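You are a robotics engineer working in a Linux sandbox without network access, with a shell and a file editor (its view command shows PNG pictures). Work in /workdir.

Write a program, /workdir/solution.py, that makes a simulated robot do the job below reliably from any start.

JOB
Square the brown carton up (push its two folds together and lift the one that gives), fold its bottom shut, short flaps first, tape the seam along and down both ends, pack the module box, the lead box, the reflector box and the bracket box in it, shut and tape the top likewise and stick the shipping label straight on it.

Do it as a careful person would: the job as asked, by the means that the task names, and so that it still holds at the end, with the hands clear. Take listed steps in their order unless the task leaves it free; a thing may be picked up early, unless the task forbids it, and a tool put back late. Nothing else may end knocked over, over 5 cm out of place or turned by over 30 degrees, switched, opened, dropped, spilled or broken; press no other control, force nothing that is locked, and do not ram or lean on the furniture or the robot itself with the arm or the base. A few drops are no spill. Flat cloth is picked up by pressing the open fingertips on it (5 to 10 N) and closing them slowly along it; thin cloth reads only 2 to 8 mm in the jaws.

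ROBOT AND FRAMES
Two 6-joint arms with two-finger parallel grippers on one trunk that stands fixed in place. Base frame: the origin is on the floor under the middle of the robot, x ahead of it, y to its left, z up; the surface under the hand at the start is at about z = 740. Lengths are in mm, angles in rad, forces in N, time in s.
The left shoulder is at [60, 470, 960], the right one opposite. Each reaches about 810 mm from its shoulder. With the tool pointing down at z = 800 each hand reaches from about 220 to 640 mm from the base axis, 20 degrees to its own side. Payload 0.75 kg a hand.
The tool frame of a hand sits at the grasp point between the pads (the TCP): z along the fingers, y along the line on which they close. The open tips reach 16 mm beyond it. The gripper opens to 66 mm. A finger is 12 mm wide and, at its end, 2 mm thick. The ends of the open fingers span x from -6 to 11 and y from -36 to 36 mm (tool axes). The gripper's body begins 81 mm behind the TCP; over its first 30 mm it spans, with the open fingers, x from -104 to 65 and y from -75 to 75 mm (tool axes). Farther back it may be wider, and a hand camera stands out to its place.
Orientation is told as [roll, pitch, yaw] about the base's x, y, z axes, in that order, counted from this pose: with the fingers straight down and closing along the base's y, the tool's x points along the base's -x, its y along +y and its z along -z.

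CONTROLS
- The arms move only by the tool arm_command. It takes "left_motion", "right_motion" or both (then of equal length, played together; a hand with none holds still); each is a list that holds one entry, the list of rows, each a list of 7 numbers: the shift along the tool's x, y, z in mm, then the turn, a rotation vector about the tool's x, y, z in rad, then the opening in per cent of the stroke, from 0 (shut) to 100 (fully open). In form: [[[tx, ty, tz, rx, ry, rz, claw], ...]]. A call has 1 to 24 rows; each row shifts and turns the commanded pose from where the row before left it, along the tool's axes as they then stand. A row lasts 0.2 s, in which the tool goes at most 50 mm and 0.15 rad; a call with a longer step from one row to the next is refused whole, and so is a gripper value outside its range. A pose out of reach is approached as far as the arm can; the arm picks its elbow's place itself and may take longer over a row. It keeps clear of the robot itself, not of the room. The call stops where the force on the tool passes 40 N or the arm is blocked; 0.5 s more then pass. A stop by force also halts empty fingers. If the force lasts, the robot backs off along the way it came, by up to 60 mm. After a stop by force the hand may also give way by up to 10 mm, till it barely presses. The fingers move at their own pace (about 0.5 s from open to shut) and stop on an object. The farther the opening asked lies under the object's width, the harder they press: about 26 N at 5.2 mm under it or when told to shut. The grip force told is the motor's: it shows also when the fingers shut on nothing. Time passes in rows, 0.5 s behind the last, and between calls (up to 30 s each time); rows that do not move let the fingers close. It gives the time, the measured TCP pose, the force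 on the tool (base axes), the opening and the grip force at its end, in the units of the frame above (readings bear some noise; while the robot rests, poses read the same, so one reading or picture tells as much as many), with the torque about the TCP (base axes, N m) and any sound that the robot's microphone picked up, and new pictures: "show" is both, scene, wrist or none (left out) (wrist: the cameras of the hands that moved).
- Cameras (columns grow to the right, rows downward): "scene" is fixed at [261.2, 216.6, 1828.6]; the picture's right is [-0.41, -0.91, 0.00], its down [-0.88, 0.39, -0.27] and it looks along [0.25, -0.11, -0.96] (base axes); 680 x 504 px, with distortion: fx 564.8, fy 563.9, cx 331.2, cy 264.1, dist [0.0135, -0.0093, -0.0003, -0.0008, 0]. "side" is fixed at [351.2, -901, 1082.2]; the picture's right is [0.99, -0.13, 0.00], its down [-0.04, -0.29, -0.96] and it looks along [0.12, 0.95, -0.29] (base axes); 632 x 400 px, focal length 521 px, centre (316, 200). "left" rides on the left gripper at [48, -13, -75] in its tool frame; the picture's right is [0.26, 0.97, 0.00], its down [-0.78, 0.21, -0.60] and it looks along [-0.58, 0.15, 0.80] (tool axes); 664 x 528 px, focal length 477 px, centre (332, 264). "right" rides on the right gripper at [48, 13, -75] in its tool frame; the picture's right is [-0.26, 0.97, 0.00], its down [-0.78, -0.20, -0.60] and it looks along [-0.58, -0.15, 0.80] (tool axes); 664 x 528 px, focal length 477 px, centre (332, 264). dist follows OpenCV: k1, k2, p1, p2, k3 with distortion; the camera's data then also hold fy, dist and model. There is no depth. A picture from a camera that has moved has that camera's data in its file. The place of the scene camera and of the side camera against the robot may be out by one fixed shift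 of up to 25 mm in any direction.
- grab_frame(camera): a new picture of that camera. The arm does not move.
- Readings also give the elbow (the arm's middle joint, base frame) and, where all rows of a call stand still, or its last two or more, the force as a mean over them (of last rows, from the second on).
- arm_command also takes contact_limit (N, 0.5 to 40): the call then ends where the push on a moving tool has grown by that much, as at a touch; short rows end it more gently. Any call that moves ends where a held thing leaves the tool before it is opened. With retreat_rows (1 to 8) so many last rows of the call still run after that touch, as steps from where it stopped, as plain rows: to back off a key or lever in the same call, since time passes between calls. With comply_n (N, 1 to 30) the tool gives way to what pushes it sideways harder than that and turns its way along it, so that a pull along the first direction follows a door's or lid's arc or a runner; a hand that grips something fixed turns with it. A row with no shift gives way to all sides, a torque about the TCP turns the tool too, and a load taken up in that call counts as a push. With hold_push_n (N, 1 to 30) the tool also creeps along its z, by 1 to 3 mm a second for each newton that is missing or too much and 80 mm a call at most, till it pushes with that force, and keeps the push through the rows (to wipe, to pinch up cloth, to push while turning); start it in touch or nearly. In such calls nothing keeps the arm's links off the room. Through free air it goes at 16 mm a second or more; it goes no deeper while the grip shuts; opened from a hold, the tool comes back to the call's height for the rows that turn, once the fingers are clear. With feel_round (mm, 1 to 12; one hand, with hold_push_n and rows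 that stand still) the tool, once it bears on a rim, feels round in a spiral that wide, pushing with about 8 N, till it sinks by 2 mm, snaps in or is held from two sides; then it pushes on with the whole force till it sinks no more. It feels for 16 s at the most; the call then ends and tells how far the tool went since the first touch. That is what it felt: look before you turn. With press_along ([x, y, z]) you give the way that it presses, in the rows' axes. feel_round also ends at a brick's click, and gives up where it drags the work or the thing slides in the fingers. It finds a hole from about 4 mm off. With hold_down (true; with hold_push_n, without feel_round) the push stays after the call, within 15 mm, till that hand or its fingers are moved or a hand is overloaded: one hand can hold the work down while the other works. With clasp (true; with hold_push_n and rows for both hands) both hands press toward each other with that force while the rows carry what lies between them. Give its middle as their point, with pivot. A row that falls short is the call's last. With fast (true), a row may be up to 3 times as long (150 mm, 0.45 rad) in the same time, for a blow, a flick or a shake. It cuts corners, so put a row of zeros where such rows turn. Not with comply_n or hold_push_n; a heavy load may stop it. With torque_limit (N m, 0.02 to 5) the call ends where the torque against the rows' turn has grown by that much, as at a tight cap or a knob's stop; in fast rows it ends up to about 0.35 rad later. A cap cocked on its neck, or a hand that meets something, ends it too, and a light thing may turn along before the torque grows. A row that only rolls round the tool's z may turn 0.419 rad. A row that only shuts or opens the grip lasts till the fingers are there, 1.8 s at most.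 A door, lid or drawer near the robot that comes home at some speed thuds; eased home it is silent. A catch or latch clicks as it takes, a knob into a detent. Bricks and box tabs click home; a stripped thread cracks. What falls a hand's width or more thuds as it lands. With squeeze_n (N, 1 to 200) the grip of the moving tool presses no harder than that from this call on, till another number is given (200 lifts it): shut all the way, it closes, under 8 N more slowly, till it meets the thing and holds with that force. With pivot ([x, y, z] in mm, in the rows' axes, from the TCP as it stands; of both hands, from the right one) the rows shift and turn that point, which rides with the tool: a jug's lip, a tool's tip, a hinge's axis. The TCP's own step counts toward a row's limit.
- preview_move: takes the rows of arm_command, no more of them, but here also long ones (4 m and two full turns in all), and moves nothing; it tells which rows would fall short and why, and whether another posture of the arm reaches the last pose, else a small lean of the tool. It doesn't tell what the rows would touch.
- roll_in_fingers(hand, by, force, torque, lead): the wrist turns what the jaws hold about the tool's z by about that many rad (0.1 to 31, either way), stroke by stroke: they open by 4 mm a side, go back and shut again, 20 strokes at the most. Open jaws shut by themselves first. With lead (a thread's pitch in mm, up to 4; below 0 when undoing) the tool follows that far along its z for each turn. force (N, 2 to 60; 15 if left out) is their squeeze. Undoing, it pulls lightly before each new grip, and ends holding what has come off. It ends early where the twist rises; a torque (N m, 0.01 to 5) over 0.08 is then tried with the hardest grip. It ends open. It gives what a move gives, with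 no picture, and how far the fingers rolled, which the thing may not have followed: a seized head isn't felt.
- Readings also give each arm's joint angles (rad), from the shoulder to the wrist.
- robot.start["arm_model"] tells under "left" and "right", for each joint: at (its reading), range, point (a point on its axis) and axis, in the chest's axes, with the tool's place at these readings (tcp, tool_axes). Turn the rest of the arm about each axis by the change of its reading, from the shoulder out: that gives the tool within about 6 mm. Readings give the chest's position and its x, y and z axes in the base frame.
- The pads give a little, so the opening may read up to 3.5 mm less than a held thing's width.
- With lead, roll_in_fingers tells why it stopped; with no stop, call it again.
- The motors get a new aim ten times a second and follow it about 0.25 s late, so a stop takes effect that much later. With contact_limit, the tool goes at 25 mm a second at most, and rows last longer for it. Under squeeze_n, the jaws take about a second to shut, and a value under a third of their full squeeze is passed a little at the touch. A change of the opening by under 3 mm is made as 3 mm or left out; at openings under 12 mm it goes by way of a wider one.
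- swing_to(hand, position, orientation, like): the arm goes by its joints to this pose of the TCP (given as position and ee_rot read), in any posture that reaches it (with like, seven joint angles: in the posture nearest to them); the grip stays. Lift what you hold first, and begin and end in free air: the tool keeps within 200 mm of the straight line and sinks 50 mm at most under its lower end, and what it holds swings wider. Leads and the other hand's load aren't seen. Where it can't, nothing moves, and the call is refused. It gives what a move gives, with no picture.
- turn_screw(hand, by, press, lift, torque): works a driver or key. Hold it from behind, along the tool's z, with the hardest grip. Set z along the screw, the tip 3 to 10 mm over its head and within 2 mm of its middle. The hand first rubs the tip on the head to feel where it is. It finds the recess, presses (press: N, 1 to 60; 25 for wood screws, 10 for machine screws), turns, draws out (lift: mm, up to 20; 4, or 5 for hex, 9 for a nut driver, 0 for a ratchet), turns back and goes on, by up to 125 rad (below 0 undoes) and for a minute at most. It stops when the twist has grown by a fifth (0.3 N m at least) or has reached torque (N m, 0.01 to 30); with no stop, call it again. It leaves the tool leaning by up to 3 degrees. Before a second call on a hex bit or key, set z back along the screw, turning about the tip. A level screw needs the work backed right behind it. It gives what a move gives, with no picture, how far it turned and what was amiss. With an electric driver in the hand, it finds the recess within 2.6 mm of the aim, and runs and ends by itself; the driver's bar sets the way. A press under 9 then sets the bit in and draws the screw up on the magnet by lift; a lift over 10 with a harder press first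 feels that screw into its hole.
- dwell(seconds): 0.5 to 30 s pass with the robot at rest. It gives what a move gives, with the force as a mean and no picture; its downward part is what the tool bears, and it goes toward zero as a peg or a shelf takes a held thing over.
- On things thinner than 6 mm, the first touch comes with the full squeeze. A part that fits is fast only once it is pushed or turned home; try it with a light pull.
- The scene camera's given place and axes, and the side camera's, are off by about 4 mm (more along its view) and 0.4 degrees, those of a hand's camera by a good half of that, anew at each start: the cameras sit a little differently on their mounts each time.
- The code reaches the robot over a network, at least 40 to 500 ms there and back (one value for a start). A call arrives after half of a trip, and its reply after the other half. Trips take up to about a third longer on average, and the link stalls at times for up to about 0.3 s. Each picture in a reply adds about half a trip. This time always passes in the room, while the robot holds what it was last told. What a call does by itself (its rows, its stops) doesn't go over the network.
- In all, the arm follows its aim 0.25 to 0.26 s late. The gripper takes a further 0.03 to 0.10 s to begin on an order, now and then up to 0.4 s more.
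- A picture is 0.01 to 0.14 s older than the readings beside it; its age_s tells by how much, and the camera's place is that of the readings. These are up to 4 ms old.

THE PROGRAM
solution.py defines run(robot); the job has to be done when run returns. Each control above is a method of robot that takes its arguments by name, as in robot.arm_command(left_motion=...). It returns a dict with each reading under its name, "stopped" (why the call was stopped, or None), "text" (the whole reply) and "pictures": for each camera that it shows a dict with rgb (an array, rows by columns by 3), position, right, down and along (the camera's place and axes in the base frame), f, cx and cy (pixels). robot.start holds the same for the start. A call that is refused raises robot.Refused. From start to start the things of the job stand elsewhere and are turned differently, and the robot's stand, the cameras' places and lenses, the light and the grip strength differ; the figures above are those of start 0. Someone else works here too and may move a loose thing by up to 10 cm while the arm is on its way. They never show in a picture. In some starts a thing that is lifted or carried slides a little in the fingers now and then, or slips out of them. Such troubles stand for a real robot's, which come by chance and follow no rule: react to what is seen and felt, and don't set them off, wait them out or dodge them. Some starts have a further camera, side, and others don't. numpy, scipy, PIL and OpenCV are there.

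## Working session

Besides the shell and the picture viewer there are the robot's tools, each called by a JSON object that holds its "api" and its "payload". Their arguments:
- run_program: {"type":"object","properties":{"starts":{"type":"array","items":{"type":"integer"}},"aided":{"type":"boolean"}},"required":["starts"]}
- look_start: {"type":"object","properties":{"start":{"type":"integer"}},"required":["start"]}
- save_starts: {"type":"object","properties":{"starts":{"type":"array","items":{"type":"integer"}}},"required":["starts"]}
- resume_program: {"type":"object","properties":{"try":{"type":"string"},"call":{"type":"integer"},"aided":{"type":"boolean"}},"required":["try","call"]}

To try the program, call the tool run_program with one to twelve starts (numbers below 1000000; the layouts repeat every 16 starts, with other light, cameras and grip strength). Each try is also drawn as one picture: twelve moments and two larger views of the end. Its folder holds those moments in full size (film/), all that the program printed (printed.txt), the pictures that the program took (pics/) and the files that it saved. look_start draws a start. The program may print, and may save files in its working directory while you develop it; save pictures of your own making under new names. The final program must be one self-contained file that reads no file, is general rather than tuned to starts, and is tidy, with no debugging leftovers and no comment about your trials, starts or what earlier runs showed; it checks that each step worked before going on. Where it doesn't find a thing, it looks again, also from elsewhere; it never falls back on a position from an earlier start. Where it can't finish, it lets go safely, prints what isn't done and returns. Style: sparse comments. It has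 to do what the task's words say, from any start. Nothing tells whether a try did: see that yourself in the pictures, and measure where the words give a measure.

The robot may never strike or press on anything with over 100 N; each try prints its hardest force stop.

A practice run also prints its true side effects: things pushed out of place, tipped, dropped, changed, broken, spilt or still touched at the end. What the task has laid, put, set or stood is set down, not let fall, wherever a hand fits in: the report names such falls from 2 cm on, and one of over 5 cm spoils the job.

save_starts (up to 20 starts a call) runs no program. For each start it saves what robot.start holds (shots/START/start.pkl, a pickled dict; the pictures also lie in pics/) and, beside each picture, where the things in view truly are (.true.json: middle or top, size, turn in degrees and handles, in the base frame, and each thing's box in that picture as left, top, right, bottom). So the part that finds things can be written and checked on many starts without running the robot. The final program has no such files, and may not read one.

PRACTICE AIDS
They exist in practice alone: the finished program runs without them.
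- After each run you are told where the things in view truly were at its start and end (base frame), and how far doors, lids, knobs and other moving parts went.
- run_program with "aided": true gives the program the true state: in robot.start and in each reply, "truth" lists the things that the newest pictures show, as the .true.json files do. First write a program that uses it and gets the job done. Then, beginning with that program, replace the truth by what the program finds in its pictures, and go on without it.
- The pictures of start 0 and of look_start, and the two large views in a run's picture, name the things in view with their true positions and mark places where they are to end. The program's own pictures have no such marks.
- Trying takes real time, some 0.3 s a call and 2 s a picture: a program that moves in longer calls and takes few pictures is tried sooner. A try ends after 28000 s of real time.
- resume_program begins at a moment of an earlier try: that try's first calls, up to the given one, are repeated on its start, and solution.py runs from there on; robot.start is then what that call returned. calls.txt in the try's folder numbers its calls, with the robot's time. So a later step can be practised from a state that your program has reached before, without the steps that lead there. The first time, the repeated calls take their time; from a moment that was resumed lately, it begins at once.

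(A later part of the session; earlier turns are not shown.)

```bash
cd /workdir && cat src/f_square.py src/k_run.py src/dev.py
```

```text
# ---------------------------------------------------------------- squaring up

PIN_Y = -15.0


def lower_finger(azimuth, tilt, up, opening):
    """Axes and lower fingertip of a leaning hand that has one finger above the other."""
    return tool_axes(lean(azimuth, tilt), up * EZ), vec(3, -up * max(opening / 2 + 1.3, 2.25), 16)


def held_at(frame, point, finger):
    return frame @ tip_at(point, *finger)


def tip_of(arm, frame, finger):
    return apply(inv(frame) @ arm.place(), finger[1])


def feel_table(rig, frame, spots):
    """The heights at which fingertips read when they rest on the table; spots: {arm: (x, y, finger)}."""
    for z, step in ((8, 12), (-3, 3)):
        rig.play({arm: line(arm.goal(), held_at(frame, (x, y, z), finger), step) for arm, (x, y, finger) in spots.items()})
    rig.play({arm: [arm.goal()] * 2 for arm in spots},
             loads={arm: [[(4 * EZ, spot[2][1])]] * 2 for arm, spot in spots.items()})
    heights = [tip_of(arm, frame, spot[2])[2] for arm, spot in spots.items()]
    check(np.abs(heights).max() < 6.5, "a fingertip has not come down on the table")
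    return heights


def right_fold(angle):
    return vec(0, -LENGTH / 2 - WIDTH * np.cos(rad(angle)), WIDTH * np.sin(rad(angle)))


def under_fold(x, angle):
    """Where a fingertip bears on the lower wall, just inside the right fold."""
    slope = rad(max(angle, 42))
    return np.maximum(right_fold(angle) + (x, 13 * np.cos(slope), -13 * np.sin(slope)), (-np.inf, -np.inf, 0))


def plan_fold_grip(job, arm, frames):
    y = LENGTH / 2 if arm.side > 0 else right_fold(job.carton.angle)[1]
    options = []
    for x in (-30, -60, 0, 30, -90):
        for tilt in (14, 5, 24):
            for up in (1, -1):
                finger = lower_finger(-90 * arm.side, tilt, up, 0)
                spots = [(frames[0], 14, 70), (frames[0], 14, 0), (frames[1], 10, 0), (frames[1], 10, 70)]
                poses = [held_at(F, (x, y + arm.side * out, z), finger) for F, out, z in spots]
                options.append((abs(x + 30) / 60 + abs(tilt - 14) / 30, poses[:2] + line(*poses[1:3]) + poses[3:], (x, y, finger)))
    return choose(arm, options, SHUT_HAND, job.solids(), 12)


def plan_pin(job, F):
    options = []
    for azimuth in (0, -10):
        for up in (1, -1):
            steep, flat = (lower_finger(azimuth, tilt, up, 0) for tilt in (30, 47))
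            poses = [held_at(F, (x, PIN_Y, z), finger) for x, z, finger in
                     ((-138, 50, steep), (-138, 0, steep), (-123, 4, flat), (-140, 20, flat))]
            options.append((-azimuth / 10 - up / 4, poses, (steep, flat)))
    return choose(job.rig.left, options, SHUT_HAND, job.solids(), 10)


def plan_lift(job, F):
    options = []
    for x in (-105, -85):
        for azimuth in (90, 75, 60):
            for tilt in (42, 36):
                for up in (1, -1):
                    finger = lower_finger(azimuth, tilt, up, STROKE)
                    spots = [(x, -268, 70), (x, -268, 0)] + [under_fold(x, a) for a in (2, 20, 45, 70, 90, 112)]
                    cost = (x + 105) / 30 + (90 - azimuth) / 40 + (42 - tilt) / 12 - up / 10
                    options.append((cost, [held_at(F, spot, finger) for spot in spots], (x, finger)))
    return choose(job.rig.right, options, OPEN_HAND, job.solids(), 12)


def plan_stand(job, lying):
    """The left hand's way from the pinch on the upper flap till the carton stands on its top flaps."""
    F = lying.place
    standing = lying.but(place=F @ planar(-40, -40, -np.pi / 2, 0), lying=False)
    first, last = (carton.frame() @ pose((0, 0, RIM_X + z)) for carton, z in ((lying, 0), (standing, 2)))
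    way = [shifted(blend(first, last, t), (20 * np.sin(np.pi * t) ** 0.5 + 45 * np.sin(np.pi * t)) * EZ)
           for t in np.linspace(0, 1, 13)[2:-1]] + [last]
    rim = apply(lying.flap(0, 0), (0, 0, FLAP - 20))
    options = []
    for azimuth in (-30, -20, -40, -10):
        for shift in (20, 50, -10):
            for up in (1, -1):
                pinch = pose(rim + shift * F[:3, 1], F[:3, :3] @ tool_axes(lean(azimuth, 90), up * EZ))
                pitched = nudged(pinch, np.r_[0, 0, 0, F[:3, 1] * rad(12)])
                poses = [pitched @ pose((0, 0, -50)), pitched] + [T @ inv(first) @ pinch for T in way]
                poses.append(poses[-1] @ pose((0, 0, -50)))
                options.append((abs(azimuth + 30) / 40 + abs(shift - 20) / 60, poses, poses))
    return standing, *choose(job.rig.left, options, OPEN_HAND, job.solids() + [TOP])


def plan_flat_place(job):
    """Where the flat carton has to lie for both hands to open it and stand it up."""
    here = job.carton.place
    rim = inv(here) @ job.carton.bulk().T
    points = apply(rim, block(*[(-half, half) for half in job.carton.bulk().size / 2], 18))
    least = min(8.0, room([here], points, job.solids()) - 2)
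    options = [(0.0, here)] if 455 < here[0, 3] < 482 and abs(heading(here)) < rad(4) else []
    for x in (468, 456, 478):
        for y in here[1, 3] + np.arange(-90, 91, 15):
            for yaw in (0, 6, -6):
                F = planar(x, y, rad(yaw))
                spare = room([F], points, job.solids())
                if spare > least and room(line(here, F, 15, 0.05), points, job.solids()) > least:
                    cost = abs(x - 468) / 30 + abs(y - 60) / 100 + abs(yaw) / 8 + 2 * max(0, 1 - spare / 35) ** 2
                    options.append((cost + 0.1, F))
    for _, F in sorted(options, key=lambda option: option[0])[:25]:
        try:
            plan_pin(job, F), plan_lift(job, F), plan_stand(job, job.carton.but(place=F, angle=46))
            return F, F is not here and [plan_fold_grip(job, arm, (here, F)) for arm in job.rig.arms]
        except Failed:
            continue
    raise Failed("there is no room to open the carton")


def slide_flat(job):
    """Takes the flat carton between the fingertips by its two folds and slides it to where it is opened."""
    rig = job.rig
    here = job.carton.place
    target, plans = plan_flat_place(job)
    if not plans:
        return
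    grips = {arm: grip for arm, (grip, _) in zip(rig.arms, plans)}
    for arm, (_, posture) in zip(rig.arms, plans):
        job.go(arm, posture, 0)
    job.glance()
    heights = feel_table(rig, here, {arm: (x, y + 14 * arm.side, finger) for arm, (x, y, finger) in grips.items()})

    def both(F, out, up):
        return {arm: held_at(F, (x, y + arm.side * out, z + up), finger)
                for (arm, (x, y, finger)), z in zip(grips.items(), heights)}

    def go(F, out, up, step):
        rig.play({arm: line(arm.goal(), T, step) for arm, T in both(F, out, up).items()})

    go(here, 14, 1, 3)
    go(here, -2, 1, 3)
    job.carton.place = target
    rig.play({arm: [both(F, -2, 1)[arm] for F in line(here, target, 6, 0.025)] for arm in rig.arms})
    go(target, 10, 1, 4)
    go(target, 10, 70, 15)


def pin_flap(rig, F, finger, table):
    """Presses the left fingertips on the strip of the lower flap that stands out under the upper one."""
    arm = rig.left
    for x in (-123.5, -122, -125, -120.5):
        rig.move(arm, held_at(F, (-138, PIN_Y, table + 8), finger), held_at(F, (-135, PIN_Y, table + 6), finger), step=4)
        rig.settle(arm, within=0.8)
        rig.move(arm, held_at(F, (x - 1.5, PIN_Y, table + 5.5), finger), step=2)
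        rig.move(arm, held_at(F, (x, PIN_Y, table + 2), finger), step=1.5)
        arm.load = [(14 * EZ, finger[1])]
        rig.play({arm: [arm.goal()] * 2})
        if 1.3 < tip_of(arm, F, finger)[2] - table < 5.2:
            return x
        arm.load = []
        rig.move(arm, shifted(arm.goal(), 12 * EZ), step=4)
    raise Failed("the fingertips do not get onto the lower flap")


def lift_fold(job):
    """Holds the lower wall down, lifts the right fold and pushes it toward the left one till the creases give."""
    rig = job.rig
    left, right = rig.arms
    seen = job.sight_carton(job.overlook(left, apply(job.carton.place, (-60, -50, 0))), [job.carton])
    check(seen and apart(seen.place, job.carton.place)[0] < 25, "the flat carton is not where it was slid")
    job.carton, F = seen, seen.place
    (steep, flat), pin_posture = plan_pin(job, F)
    (x, finger), lift_posture = plan_lift(job, F)
    job.go(left, pin_posture, 0)
    job.go(right, lift_posture, STROKE)
    job.glance()
    pin_table, table = feel_table(rig, F, {left: (-138, PIN_Y, steep), right: (x, -268, finger)})
    pinned = pin_flap(rig, F, steep, pin_table)

    def lift(*angles):
        rig.play({right: [held_at(F, under_fold(x, a) + table * EZ, finger) for a in angles]})

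    def leave(angles):
        if len(angles):
            lift(*angles)
        rig.move(right, shifted(right.goal(), F[:3, :3] @ (0, -45, 0)), shifted(right.goal(), F[:3, :3] @ (0, -60, 90)), step=15)

    def unpin():
        left.load = []
        rig.move(left, shifted(left.goal(), 8 * EZ), step=4)
        rig.move(left, *(shifted(left.goal(), F[:3, :3] @ d) for d in ((-15, 0, 6), (-28, 0, 30), (-28, 0, 120))), step=12)

    rig.move(right, held_at(F, (x, -266, table + 0.5), finger), held_at(F, under_fold(x, 2) + table * EZ, finger), step=2)
    lift(*range(3, 13))
    left.load = [(11 * EZ, steep[1])]
    rig.move(left, held_at(F, (pinned + 1, PIN_Y, pin_table + 2), flat), step=2, turn=0.03)
    lift(*range(13, 25))
    seen = job.sight_carton(rig.look(right), [job.carton.but(angle=22.0)], ("angle",), wide=False)
    if not (seen and seen.angle > 17 and np.all(np.abs(apply(inv(F), seen.place[:3, 3])) < (14, 8, 1))):
        lift(*range(22, 1, -2))
        rig.move(right, held_at(F, (x, -268, table + 2), finger), held_at(F, (x, -268, 70), finger), step=8)
        unpin()
        raise Failed("the fold has not given")
    job.carton.angle = 46.0
    lift(*range(26, 113, 3), *range(106, 62, -6))
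    unpin()
    leave(range(60, 35, -5))


def open_flat(job):
    job.survey(job.carton, job.carton.but(angle=2.0), job.carton.but(angle=40.0), free=("angle",))
    if job.carton.angle < 35:
        if job.carton.angle < 4:
            job.survey(job.carton.but(angle=2.0))
        slide_flat(job)
        lift_fold(job)
        job.survey(free=("angle",))
        check(job.carton.angle > 35, "the carton has fallen flat again")


def stand_up(job):
    """Pinches the upper flap and stands the carton on its top flaps."""
    rig, arm = job.rig, job.rig.left
    if job.carton.lying:
        standing, poses, posture = plan_stand(job, job.carton)
        expected = [standing.but(angle=57.0), job.carton]
        job.go(arm, posture, STROKE)
        job.glance()
        rig.move(arm, poses[1], step=15)
        try:
            check(rig.grip(arm, 0) < 12, "the fingers have not met the flap")
            rig.move(arm, *poses[2:-1], step=15, turn=0.08)
            job.carton = expected[0]
        finally:
            rig.grip(arm, 50)
            rig.move(arm, arm.goal() @ pose((0, 0, -50)))
            job.survey(*expected, free=("angle",))
    check(not job.carton.lying, "the carton does not stand")


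def diagonal_of(angle):
    """The azimuth of the diagonal through the folds, against the seam."""
    return azimuth_of(Carton(None, angle=angle).corner(0))


def squeeze(job, far):
    """Takes the standing carton's two folds between open fingers and pushes them together to this angle."""
    rig, carton = job.rig, job.carton
    middle, first = carton.place[:2, 3], carton.angle
    diagonal = (np.degrees(heading(carton.place)) + diagonal_of(first)) % 180
    goal = vec(max(400.0, job.edge + 100), middle[1])

    def state(angle, t):
        yaw = diagonal + t * (103 - diagonal) - diagonal_of(angle)
        return carton.but(place=planar(*(middle + t * (goal - middle)), rad(yaw)), angle=angle)

    def hand(arm, angle, t, out, tilt, roll):
        now, half = state(angle, t), rad(angle / 2)
        inward = 180 + angle / 2
        depth = 20 / np.tan(half) - CARD_THICK / np.sin(half) - 2.5 - out
        point = now.corner(0) + depth * lean(inward, 90) + 160 * EZ
        return now.place @ pose(R=rot_z(np.pi * (arm.side < 0))) @ tip_at(point, stance(inward, tilt, roll))

    closing = [(first, 0, out) for out in range(42, -1, -7)]
    pushing = [(first + t * (far - first), t, 0) for t in np.linspace(0, 1, 22)[1:]] + [(far, 1, 0)] * 2
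    easing = [(angle, 1, 0) for angle in np.arange(far - 4, 80, -4)] + [(82, 1, 20), (82, 1, 45)]
    holds = {}
    for arm in rig.arms:
        keys = [(first, 0, 50)] + pushing[::4] + easing[-1:]
        options = [(abs(tilt - 65) / 20 + (roll == 0) / 4, [hand(arm, *key, tilt, roll) for key in keys], (tilt, roll))
                   for tilt in (65, 55) for roll in (180, 0)]
        holds[arm], posture = choose(arm, options, OPEN_HAND, job.solids())
        job.go(arm, posture, 40)
    job.glance()
    job.carton = state(90.0, 1)
    rig.play({arm: [hand(arm, *step, *holds[arm]) for step in closing + pushing + easing] for arm in rig.arms})


def make_square(job):
    """Over-bends the creases, further each time, till the carton stays square."""
    far = 125.0
    job.survey(job.carton, job.carton.but(angle=60.0), free=("angle",))
    for _ in range(4):
        if job.carton.angle > 88:
            break
        squeeze(job, far)
        job.survey(free=("angle",))
        far = min(134.0, far + 90.5 - job.carton.angle)
    check(abs(job.carton.angle - 90) < 6, "the carton does not stay square")


# ---------------------------------------------------------------- the whole job

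def back_off(job):
    """Takes each hand away from what it may be touching."""
    rig = job.rig
    for arm in rig.arms:
        arm.load = arm.load[:1] * (arm in job.held)
        here, solids = arm.place(), job.solids() + [job.carton.bulk()] if job.board is not None else []
        if room([here], np.vstack([OPEN_HAND, arm.carried]), solids + [TOP]) < 25:
            for back, up in ((45, 45), (45, 10), (20, 40), (15, 0)):
                try:
                    rig.move(arm, here @ pose((0, 0, -back / 3)), shifted(here @ pose((0, 0, -back)), up * EZ), step=8)
                    break
                except Failed:
                    continue


def attempt(job, step, *arguments, tries=4):
    for left in range(tries, 0, -1):
        try:
            return step(job, *arguments)
        except (Failed, job.rig.robot.Refused) as trouble:
            print(f"{step.__name__.replace('_', ' ')}: {trouble}")
            back_off(job)
            if left == 1:
                raise


def stand_back(job):
    """Leaves both hands empty and clear."""
    for arm in job.rig.arms:
        try:
            if arm in job.held:
                job.put_back(arm)
            if job.board is not None:
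                job.park(arm)
        except (Failed, job.rig.robot.Refused) as trouble:
            print(f"standing back: {trouble}")


STEPS = [("finding the things", [(calibrate,), (take_stock,)]),
         ("squaring the carton", [(open_flat,), (stand_up,), (make_square,)]),
         ("shutting the bottom", [(fold_short_flaps,), (fold_long_flaps,)]),
         ("taping the bottom", [(tape_seam,)]),
         ("packing", [(turn_over,), (spread_flaps,), (pack, "module box"), (shove_module,),
                      (pack, "lead box"), (pack, "reflector box"), (pack, "bracket box")]),
         ("shutting the top", [(fold_short_flaps,), (fold_long_flaps,)]),
         ("taping the top", [(tape_seam,)]),
         ("labelling", [(stick_label,)])]


def run(robot):
    job = Job(Rig(robot))
    for n, (_, steps) in enumerate(STEPS):
        try:
            for step in steps:
                attempt(job, *step)
        except (Failed, robot.Refused):
            print("Not done:", ", ".join(name for name, _ in STEPS[n:]))
            break
    stand_back(job)


# ---- development harness
import os, pickle, time, json, traceback
np.set_printoptions(precision=1, suppress=True, linewidth=200)
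class Counted:
    def __init__(self, robot):
        self._r = robot; self.n = 0; self.start = robot.start; self.Refused = robot.Refused; self.last = robot.start; self.truth = {}
    def __getattr__(self, name):
        f = getattr(self._r, name)
        def g(**k):
            try: r = f(**k)
            except self.Refused as e:
                print(f'   #{self.n} {name} REFUSED', str(e)[:140]); raise
            self.n += 1
            if 'time' in r: self.last = r
            extra = [l for l in r.get('text', '').split('\n') if l and not l.startswith(('time', 'left_', 'right_', 'chest', 'picture')) and 'joints allow' not in l and 'stops so far' not in l]
            if r.get('stopped'): extra.append('STOPPED ' + str(r['stopped']))
            if extra and name != 'grab_frame': print(f'   #{self.n} {name}:', ' | '.join(extra)[:200])
            if r.get('pictures'):
                self.truth = {t['name'].replace('brown carton ', ''): t for t in r.get('truth', [])}
            return r
        return g
class _P(pickle.Pickler):
    def persistent_id(self, o):
        if isinstance(o, type) and globals().get(o.__name__) is o and o.__module__ == Counted.__module__: return 'cls:' + o.__name__
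        if isinstance(o, Counted): return 'robot'
def checkpoint(job, name):
    robot = job.rig.robot
    _P(open(f'ck_{name}.pkl', 'wb')).dump((robot.n, job))
    print(f'== ck_{name}: call {robot.n} t {robot.last["time"]:.0f} cpu {time.process_time():.0f}')
def restore(robot, path):
    class U(pickle.Unpickler):
        def persistent_load(self, k): return robot if k == 'robot' else globals()[k[4:]]
    n, job = U(open('/workdir/runs/' + path, 'rb')).load()
    if robot is not None: robot.n = n
    return job
def keep(name, obj): _P(open(name + '.pkl', 'wb')).dump((0, obj))
def report(arm, tag=''):
    r = RIG.robot.last; P = arm.place(); G = arm.goal()
    print(f'{tag} [{RIG.robot.n}] {arm.name} at', P[:3, 3], 'err', P[:3, 3] - G[:3, 3], 'F', r[arm.name + '_contact_force'], 'w', arm.width)
def snap(*cams):
    tr = {}
    for c in cams or ('scene', 'side'):
        if c in RIG.robot.start['pictures']: RIG.call('grab_frame', camera=c); tr.update(RIG.robot.truth)
    RIG.robot.truth = tr
def true_carton(T=None):
    T = T or RIG.robot.truth
    th = [t['now'] if 'back' not in k else 180 - t['now'] for k, t in T.items() if k.endswith('wall')]
    a = rad(th[0]) if th else np.pi / 2
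    c, s = np.cos(a), np.sin(a)
    walls = dict(front=vec(0, 75 * c, -75 * s - 1.7), back=vec(0, -75 * c, 75 * s + 1.7), left=vec(0, 110 + 1.7 * s, 1.7 * c), right=vec(0, -110 - 1.7 * s, -1.7 * c))
    P, Q = [], []
    for k, t in T.items():
        w = k.split()
        if k == 'brown carton': P.append(walls['front']); Q.append(t['centre'])
        elif w[-1] == 'wall': P.append(walls[w[0]]); Q.append(t['centre'])
        elif w[-1] == 'flap': P.append(walls[w[0]] + EX * (50.5 if w[0] in ('front', 'back') else 46.5) * (1 if w[1] == 'top' else -1)); Q.append(t['pivot'])
    if len(P) < 3: return None, None
    P, Q = np.array(P), np.array(Q)
    R = Rotation.align_vectors(Q - Q.mean(0), P - P.mean(0))[0].as_matrix()
    return pose(Q.mean(0) - R @ P.mean(0), R), np.degrees(a)
def truth_line():
    T = RIG.robot.truth
    if not T: return ''
    C, th = true_carton()
    fl = ' '.join(f"{''.join(w[0] for w in k.split()[:2])}={t['now']:.0f}" for k, t in sorted(T.items()) if k.endswith('flap') and abs(t['now']) > 2)
    if C is None: return ' | true ' + fl + str([(t['centre'], t['yaw'], t['tilt']) for k, t in T.items() if k == 'brown carton'])
    return f" | true {C[:3, 3].round()} az {wrap(azimuth_of(C[:3, 1]), 180):.0f} axis {(100 * C[:3, 0]).round().astype(int)} th {th:.0f} " + fl
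def state(tag='', cams=('scene', 'side')):
    if cams: snap(*cams)
    print(f'{tag} [{RIG.robot.n}]' + truth_line())
def _told(c):
    return f"{c.place[:2, 3].round()} az {np.degrees(heading(c.place)):.0f} {'lying' if c.lying else round(c.level)} th {c.angle:.0f} short {c.short:.0f} long {c.long:.0f}"
_survey, _glance = Job.survey, Job.glance
def survey(job, *a, **k):
    before = dict(job.places)
    _survey(job, *a, **k)
    moved = [f'{n} {flat_values(T) * (1, 1, 57.3)}' for n, T in job.places.items() if n not in before or apart(before[n], T)[0] > 8]
    print(f'  survey [{job.rig.robot.n}]', _told(job.carton) + truth_line(), *moved)
def glance(job):
    _glance(job); print(f'  glance [{job.rig.robot.n}]' + truth_line())
Job.survey, Job.glance = survey, glance
FLAT_STEPS = [step for _, steps in STEPS for step in steps]
def dev_run(robot, resume=None, until=99, tries=2, then=None):
    global RIG
    robot = Counted(robot)
    job = restore(robot, resume) if resume else Job(Rig(robot))
    RIG = job.rig
    first = int(resume.split('ck_')[1][:2]) + 1 if resume else 0
    try:
        for k, step in list(enumerate(FLAT_STEPS))[first:until + 1]:
            attempt(job, *step, tries=tries)
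            checkpoint(job, f'{k:02d}_{step[0].__name__}')
        if then: then(job)
        if until >= len(FLAT_STEPS): stand_back(job)
    except (Failed, robot.Refused) as e:
        print('GAVE UP', e, [f'{f.name}:{f.lineno}' for f in traceback.extract_tb(e.__traceback__)][2:])
        checkpoint(job, 'failed'); state('end')
    return job
```

```bash
cd /workdir && cat tmp/common.py tmp/e20.py tmp/e21.py; cat runs/060_start13/printed.txt | tail -60
```

```text
class J:
    def solids(self): return self.S
def corner_pose(centre, psi, th, side, out, w=40, z=160, tilt=65):
    t = rad(th); A = vec(-75 * np.sin(t), 110 + 75 * np.cos(t), 0); az = th / 2 - 90
    b = vec(np.cos(rad(az)), np.sin(rad(az)), 0)
    p = A + b * (w / 2 / np.tan(t / 2) - 3.4 / np.sin(t / 2) - 2.5 - out) + z * EZ
    U = planar(*centre, rad(psi) + (0 if side > 0 else np.pi))
    return fingertip(U, p, lean(az, tilt), np.cross(b, EZ))
def flap_pose(U, side, a, out=0, r=56, tilt=32, up=1, half=111.7, z=173):
    t = rad(a); p = vec(0, half - r * np.sin(t) + (1.7 + out) * np.cos(t), z + r * np.cos(t) + (1.7 + out) * np.sin(t))
    R = tool_axes(lean(-90, tilt), up * EY)
    return held_at(U @ pose(R=rot_z(0 if side > 0 else np.pi)), p, (R, vec(3, 0, 16) + R.T @ vec(0, -np.cos(t), -np.sin(t)) * (0, 2.2, 0)))
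def push_pose(U, inward, half, z, a, R, out=0, r=56, along=0):
    """Shut tips on the outer face of the flap that folds toward azimuth `inward` (in U)."""
    W = U @ pose(R=rot_z(rad(inward))); t = rad(a)
    n = W[:3, :3] @ vec(-np.cos(t), 0, np.sin(t))
    p = apply(W, (-half + r * np.sin(t), along, z + r * np.cos(t))) + n * (1.7 + out + np.abs(n @ R)[:2] @ (6, 2.25))
    return pose(p - R @ TIP, R)
def axes_for(az, tilt, roll):
    d = lean(az, tilt)
    return tool_axes(d, np.cross(EZ, vec(np.cos(rad(az)), np.sin(rad(az)), 0))) @ rot_z(rad(roll))
def gun_truth(job, tag=''):
    """expected (rigid grip) against true gun"""
    t = RIG.robot.truth.get('red tape gun')
    if not t: print(tag, 'gun unseen'); return
    E = RIG.right.place() @ inv(job.hold); c = vec(*t['centre']) + job.off
    out = f"{tag} [{RIG.robot.n}] gun c(in expected) {apply(inv(E), c)} tilt {t['tilt']} exp {np.degrees(np.arccos(E[2, 2])):.0f}"
    if t.get('handles'):
        h = apply(inv(E), vec(*t['handles'][0]) + job.off); d = apply(inv(E), c) - h
        out += f" droop {np.degrees(np.arctan2(-d[2], d[0])):.1f} pry {np.degrees(np.arctan2(d[1], d[0])) - 10.3:.1f}"
    print(out, 'w', RIG.right.width)
def use_axes(phi, pitch): return rot_z(rad(phi)) @ rot_x(np.pi / 2) @ rot_z(-rad(pitch))
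_a = np.linspace(0, 2 * np.pi, 24, endpoint=False); _c = np.column_stack([np.cos(_a), np.sin(_a), 0 * _a])
GUN_POINTS = np.vstack([ROLLER + 12 * _c + (0, 0, z) for z in (-29, 26)] + [ROLL + 53 * _c + (0, 0, z) for z in (-26, 24)] + [block((-153, -24), (-29, -7), (-17, 17), 40)])
def gun_at(job, s, z, pitch, y=0):
    return job.U @ pose((s, y, z), use_axes(0, pitch)) @ pose(-ROLLER) @ job.hold
def roller_at(job): return apply(inv(job.U) @ RIG.right.place() @ inv(job.hold), ROLLER)
def straddle(job, s, a, R, level=177, out=0, r=56):
    t = rad(a); Rw = job.U[:3, :3] @ R
    p = apply(job.U, (s, 0, level + r * np.cos(t) + 1.7 * np.sin(t) + out + 6 * abs(Rw[2, 0])))
    return pose(p - Rw @ TIP, Rw), 100 / 66 * min(66, 2 * (76.7 - r * np.sin(t) + 1.7 * np.cos(t)))
def raise_path(G, hold, phi, pitch):
    N = ROLLER + (0, 0, -29); A = pose(apply(G, N), G[:3, :3]); B = pose(A[:3, 3], use_axes(phi, pitch))
    def at(t):
        T = blend(A, B, t) @ pose(-N)
        return shifted(T, (TABLE - apply(T, GUN_POINTS)[:, 2].min() - 2 * min(1, 10 * t) + 300 * max(0, t - 0.55)) * EZ) @ hold
    return [at(t) for t in np.linspace(0, 1, 33)]
def peek(job, arm, target, dist=260, solids=(), azs=range(0, 360, 15), els=(35, 50, 65)):
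    opts = []
    for az in azs:
        for el in els:
            for spin in (0, 90, 180, 270):
                T = aim_camera(arm, target - dist * lean(az, 90 - el), target, rad(az + spin + 1))
                opts.append((abs(el - els[0]) / 50 + list(azs).index(az) / 20, [T], None))
    job.rig.grip(arm, 66)
    travel(job.rig, arm, choose(arm, opts, HAND_POINTS, [*solids, TOP])[1], solids); job.rig.call('dwell', seconds=0.5)
    return job.rig.look(arm)
class J:
    def solids(self): return self.S
def corner_pose(centre, psi, th, side, out, w=40, z=160, tilt=65):
    t = rad(th); A = vec(-75 * np.sin(t), 110 + 75 * np.cos(t), 0); az = th / 2 - 90
    b = vec(np.cos(rad(az)), np.sin(rad(az)), 0)
    p = A + b * (w / 2 / np.tan(t / 2) - 3.4 / np.sin(t / 2) - 2.5 - out) + z * EZ
    U = planar(*centre, rad(psi) + (0 if side > 0 else np.pi))
    return fingertip(U, p, lean(az, tilt), np.cross(b, EZ))
def run(robot):
    global RIG
    robot = Counted(robot); job = restore(robot, '042_start13/ck_stood.pkl'); RIG = rig = job.rig
    L, R = rig.left, rig.right
    c0 = vec(411, 18) + job.off[:2]; c1 = vec(430, 0)
    def where(th): return c0 + (c1 - c0) * np.clip((th - 58) / 40, 0, 1), np.interp(th, [58, 152], [-1, -60])
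    tube = [Solid(planar(*c0, 0) @ pose((0, 0, 127)), (140, 310, 254))]
    for arm in rig.arms:
        P = [corner_pose(*where(58), 58, arm.side, 50)] + [corner_pose(*where(t), t, arm.side, 0) for t in range(58, 160, 10)]
        print(P[0][:3, 0], posture_for(arm, P), room(P, HAND_POINTS, job.S + [PLATE]))
        rig.grip(arm, 40); travel(rig, arm, posture_for(arm, P)[1], job.S + tube)
    def go(path): rig.play({a: through([a.goal()] + [corner_pose(c, psi, t, a.side, out) for c, psi, t, out in path], 99, 9) for a in rig.arms})
    go([(*where(58), 58, o) for o in range(42, -1, -7)]); state('touch')
    go([(*where(t), t, 0) for t in range(62, 143, 4)]); state('142')
    top = 142
    for nxt in (150, 156, None):
        psi = where(top)[1]
        go([(c1, psi + (top - t) * 0.6, t, 0) for t in range(top, 75, -6)] + [(c1, psi + (top - 76) * 0.6, 76, 15)]); state('rest'); rig.call('dwell', seconds=10); C, th = state('rest 10s')
        if nxt:
            go([(c1, psi + (top - t) * 0.6, t, 0) for t in range(76, nxt + 1, 4)] + [(c1, psi + (top - nxt) * 0.6, nxt, 0)]); state(f'{nxt}'); top = nxt
    checkpoint(job, 'square')
class J:
    def solids(self): return self.S
def corner_pose(centre, psi, th, side, out, w=40, z=160, tilt=65):
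    t = rad(th); A = vec(-75 * np.sin(t), 110 + 75 * np.cos(t), 0); az = th / 2 - 90
    b = vec(np.cos(rad(az)), np.sin(rad(az)), 0)
    p = A + b * (w / 2 / np.tan(t / 2) - 3.4 / np.sin(t / 2) - 2.5 - out) + z * EZ
    U = planar(*centre, rad(psi) + (0 if side > 0 else np.pi))
    return fingertip(U, p, lean(az, tilt), np.cross(b, EZ))
def flap_pose(U, side, a, out=0, r=56, tilt=32, up=1, half=111.7, z=173):
    t = rad(a); p = vec(0, half - r * np.sin(t) + (1.7 + out) * np.cos(t), z + r * np.cos(t) + (1.7 + out) * np.sin(t))
    R = tool_axes(lean(-90, tilt), up * EY)
    return held_at(U @ pose(R=rot_z(0 if side > 0 else np.pi)), p, (R, vec(3, 0, 16) + R.T @ vec(0, -np.cos(t), -np.sin(t)) * (0, 2.2, 0)))
def run(robot):
    global RIG
    robot = Counted(robot); job = restore(robot, '042_start13/ck_stood.pkl'); RIG = rig = job.rig
    L, R = rig.left, rig.right
    c0 = vec(411, 18) + job.off[:2]; c1 = vec(400, 0)
    def where(th): return c0 + (c1 - c0) * np.clip((th - 58) / 40, 0, 1), np.interp(th, [58, 127], [-1, -30])
    tube = [Solid(planar(*c0, 0) @ pose((0, 0, 127)), (140, 310, 254))]
    for arm in rig.arms:
        P = [corner_pose(*where(58), 58, arm.side, 50)] + [corner_pose(*where(t), t, arm.side, 0) for t in range(58, 130, 10)]
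        rig.grip(arm, 40); travel(rig, arm, posture_for(arm, P)[1], job.S + tube)
    def go(path): rig.play({a: through([a.goal()] + [corner_pose(c, psi, t, a.side, out) for c, psi, t, out in path], 99, 9) for a in rig.arms})
    go([(*where(58), 58, o) for o in range(42, -1, -7)])
    go([(*where(t), t, 0) for t in np.linspace(61, 128, 20)] + [(c1, -30, 128, 0)] * 2); state('128', ('side',))
    go([(c1, -30 + (128 - t) * 0.2, t, 0) for t in range(124, 83, -4)] + [(c1, -21, 84, 20)]); C, th = state('rest')
    U = job.U = planar(*(C[:2, 3] + job.off[:2]), np.arctan2(-C[0, 1], C[1, 1]))
    tube = [Solid(U @ pose((0, 0, 127)), (160, 230, 254))]
    go([(c1, -21, 84, 50)])
    ups = {}
    for arm in rig.arms:
        ups[arm], q = choose(arm, [(0, [flap_pose(U, arm.side, 0, 25, up=up)] + [flap_pose(U, arm.side, a, up=up) for a in range(0, 121, 15)], up) for up in (1, -1)], SHUT_POINTS, job.S)
        rig.grip(arm, 0); travel(rig, arm, q, job.S + tube)
    job.ups = [ups[L], ups[R]]
    checkpoint(job, 'square')
    def fold(path): rig.play({a: [flap_pose(U, a.side, t, out, up=ups[a]) for t, out in path] for a in rig.arms})
    fold([(0, o) for o in (18, 12, 6, 2, 0)] + [(t, 0) for t in range(4, 46, 4)]); state('45', ('side',)); report(L); report(R)
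    at = 45
    for top in (90, 115):
        fold([(t, 0) for t in range(at, top + 1, 5)]); state(f'{top}', ('side', 'scene')); report(L); report(R)
        at = top - 70; fold([(t, 0) for t in range(top, at, -7)]); state('rest', ('side',)); rig.call('dwell', seconds=20); state('rest 20', ('side',))
  survey [58] [424.  57.] az 0 lying th 1 short 0 long 0 | true [([425.0, 55.0, 742.0], -90.0, 0)]
  survey [59] [424.  57.] az 0 lying th 2 short 0 long 0 | true [([425.0, 55.0, 742.0], -90.0, 0)]
  glance [68] | true [425. -20. 746.] az 90 axis [100   0   0] th 2 
open flat: the lead box was moved
  survey [93] [469.  57.] az -1 lying th 1 short 0 long 0 | true [([470.0, 55.0, 742.0], -91.0, 0)]
  survey [94] [469.  57.] az -1 lying th 2 short 0 long 0 | true [([470.0, 55.0, 742.0], -91.0, 0)]
  glance [106] | true [469. -20. 746.] az 89 axis [100  -2   0] th 2 
  survey [135] [471.  57.] az -1 lying th 44 short 0 long 0 | true [([472.0, 55.0, 742.0], -92.0, 0)]
== ck_02_open_flat: call 135 t 187 cpu 6
  glance [142] | true [470.   1. 795.] az 88 axis [100  -3   0] th 43 
  survey [152] [427.   3.] az -90 177 th 53 short 0 long 0 | true [([362.0, 48.0, 866.0], -91.0, 90)]
== ck_03_stand_up: call 152 t 215 cpu 7
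  survey [153] [427.   3.] az -90 177 th 53 short 0 long 0 | true [([362.0, 48.0, 866.0], -91.0, 90)]
  glance [161] | true [424.   3. 866.] az 89 axis [   0    0 -100] th 54 
   #163 arm_command: stopped in row 4 (left hand): the force on the tool passed its limit at 40 N (the readings are from after the stop); the commanded pose is now the measured one | STOPPED stopped in row 4 (left hand): 
make square: stopped in row 4 (left hand): the force on the tool passed its limit at 40 N (the readings are from after the stop); the commanded pose is now the measured one
   #164 arm_command: stopped in row 3 (left hand): the held thing left the tool; the commanded pose is now the measured one | STOPPED stopped in row 3 (left hand): the held thing left the tool; the commanded pose is now t
  survey [172] [431.  -1.] az 88 177 th 46 short 0 long 0 | true [([376.0, 54.0, 866.0], -93.0, 90)]
  glance [177] | true [429.  -1. 866.] az 86 axis [   0    0 -100] th 47 
   #179 arm_command: stopped in row 4 (left hand): the force on the tool passed its limit at 40 N (the readings are from after the stop); the commanded pose is now the measured one | STOPPED stopped in row 4 (left hand): 
make square: stopped in row 4 (left hand): the force on the tool passed its limit at 40 N (the readings are from after the stop); the commanded pose is now the measured one
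GAVE UP stopped in row 4 (left hand): the force on the tool passed its limit at 40 N (the readings are from after the stop); the commanded pose is now the measured one ['make_square:1574', 'squeeze:1564', 'play:333']
== ck_failed: call 181 t 271 cpu 11
end [182] | true [428. -15. 866.] az -89 axis [   0    0 -100] th 37 
```

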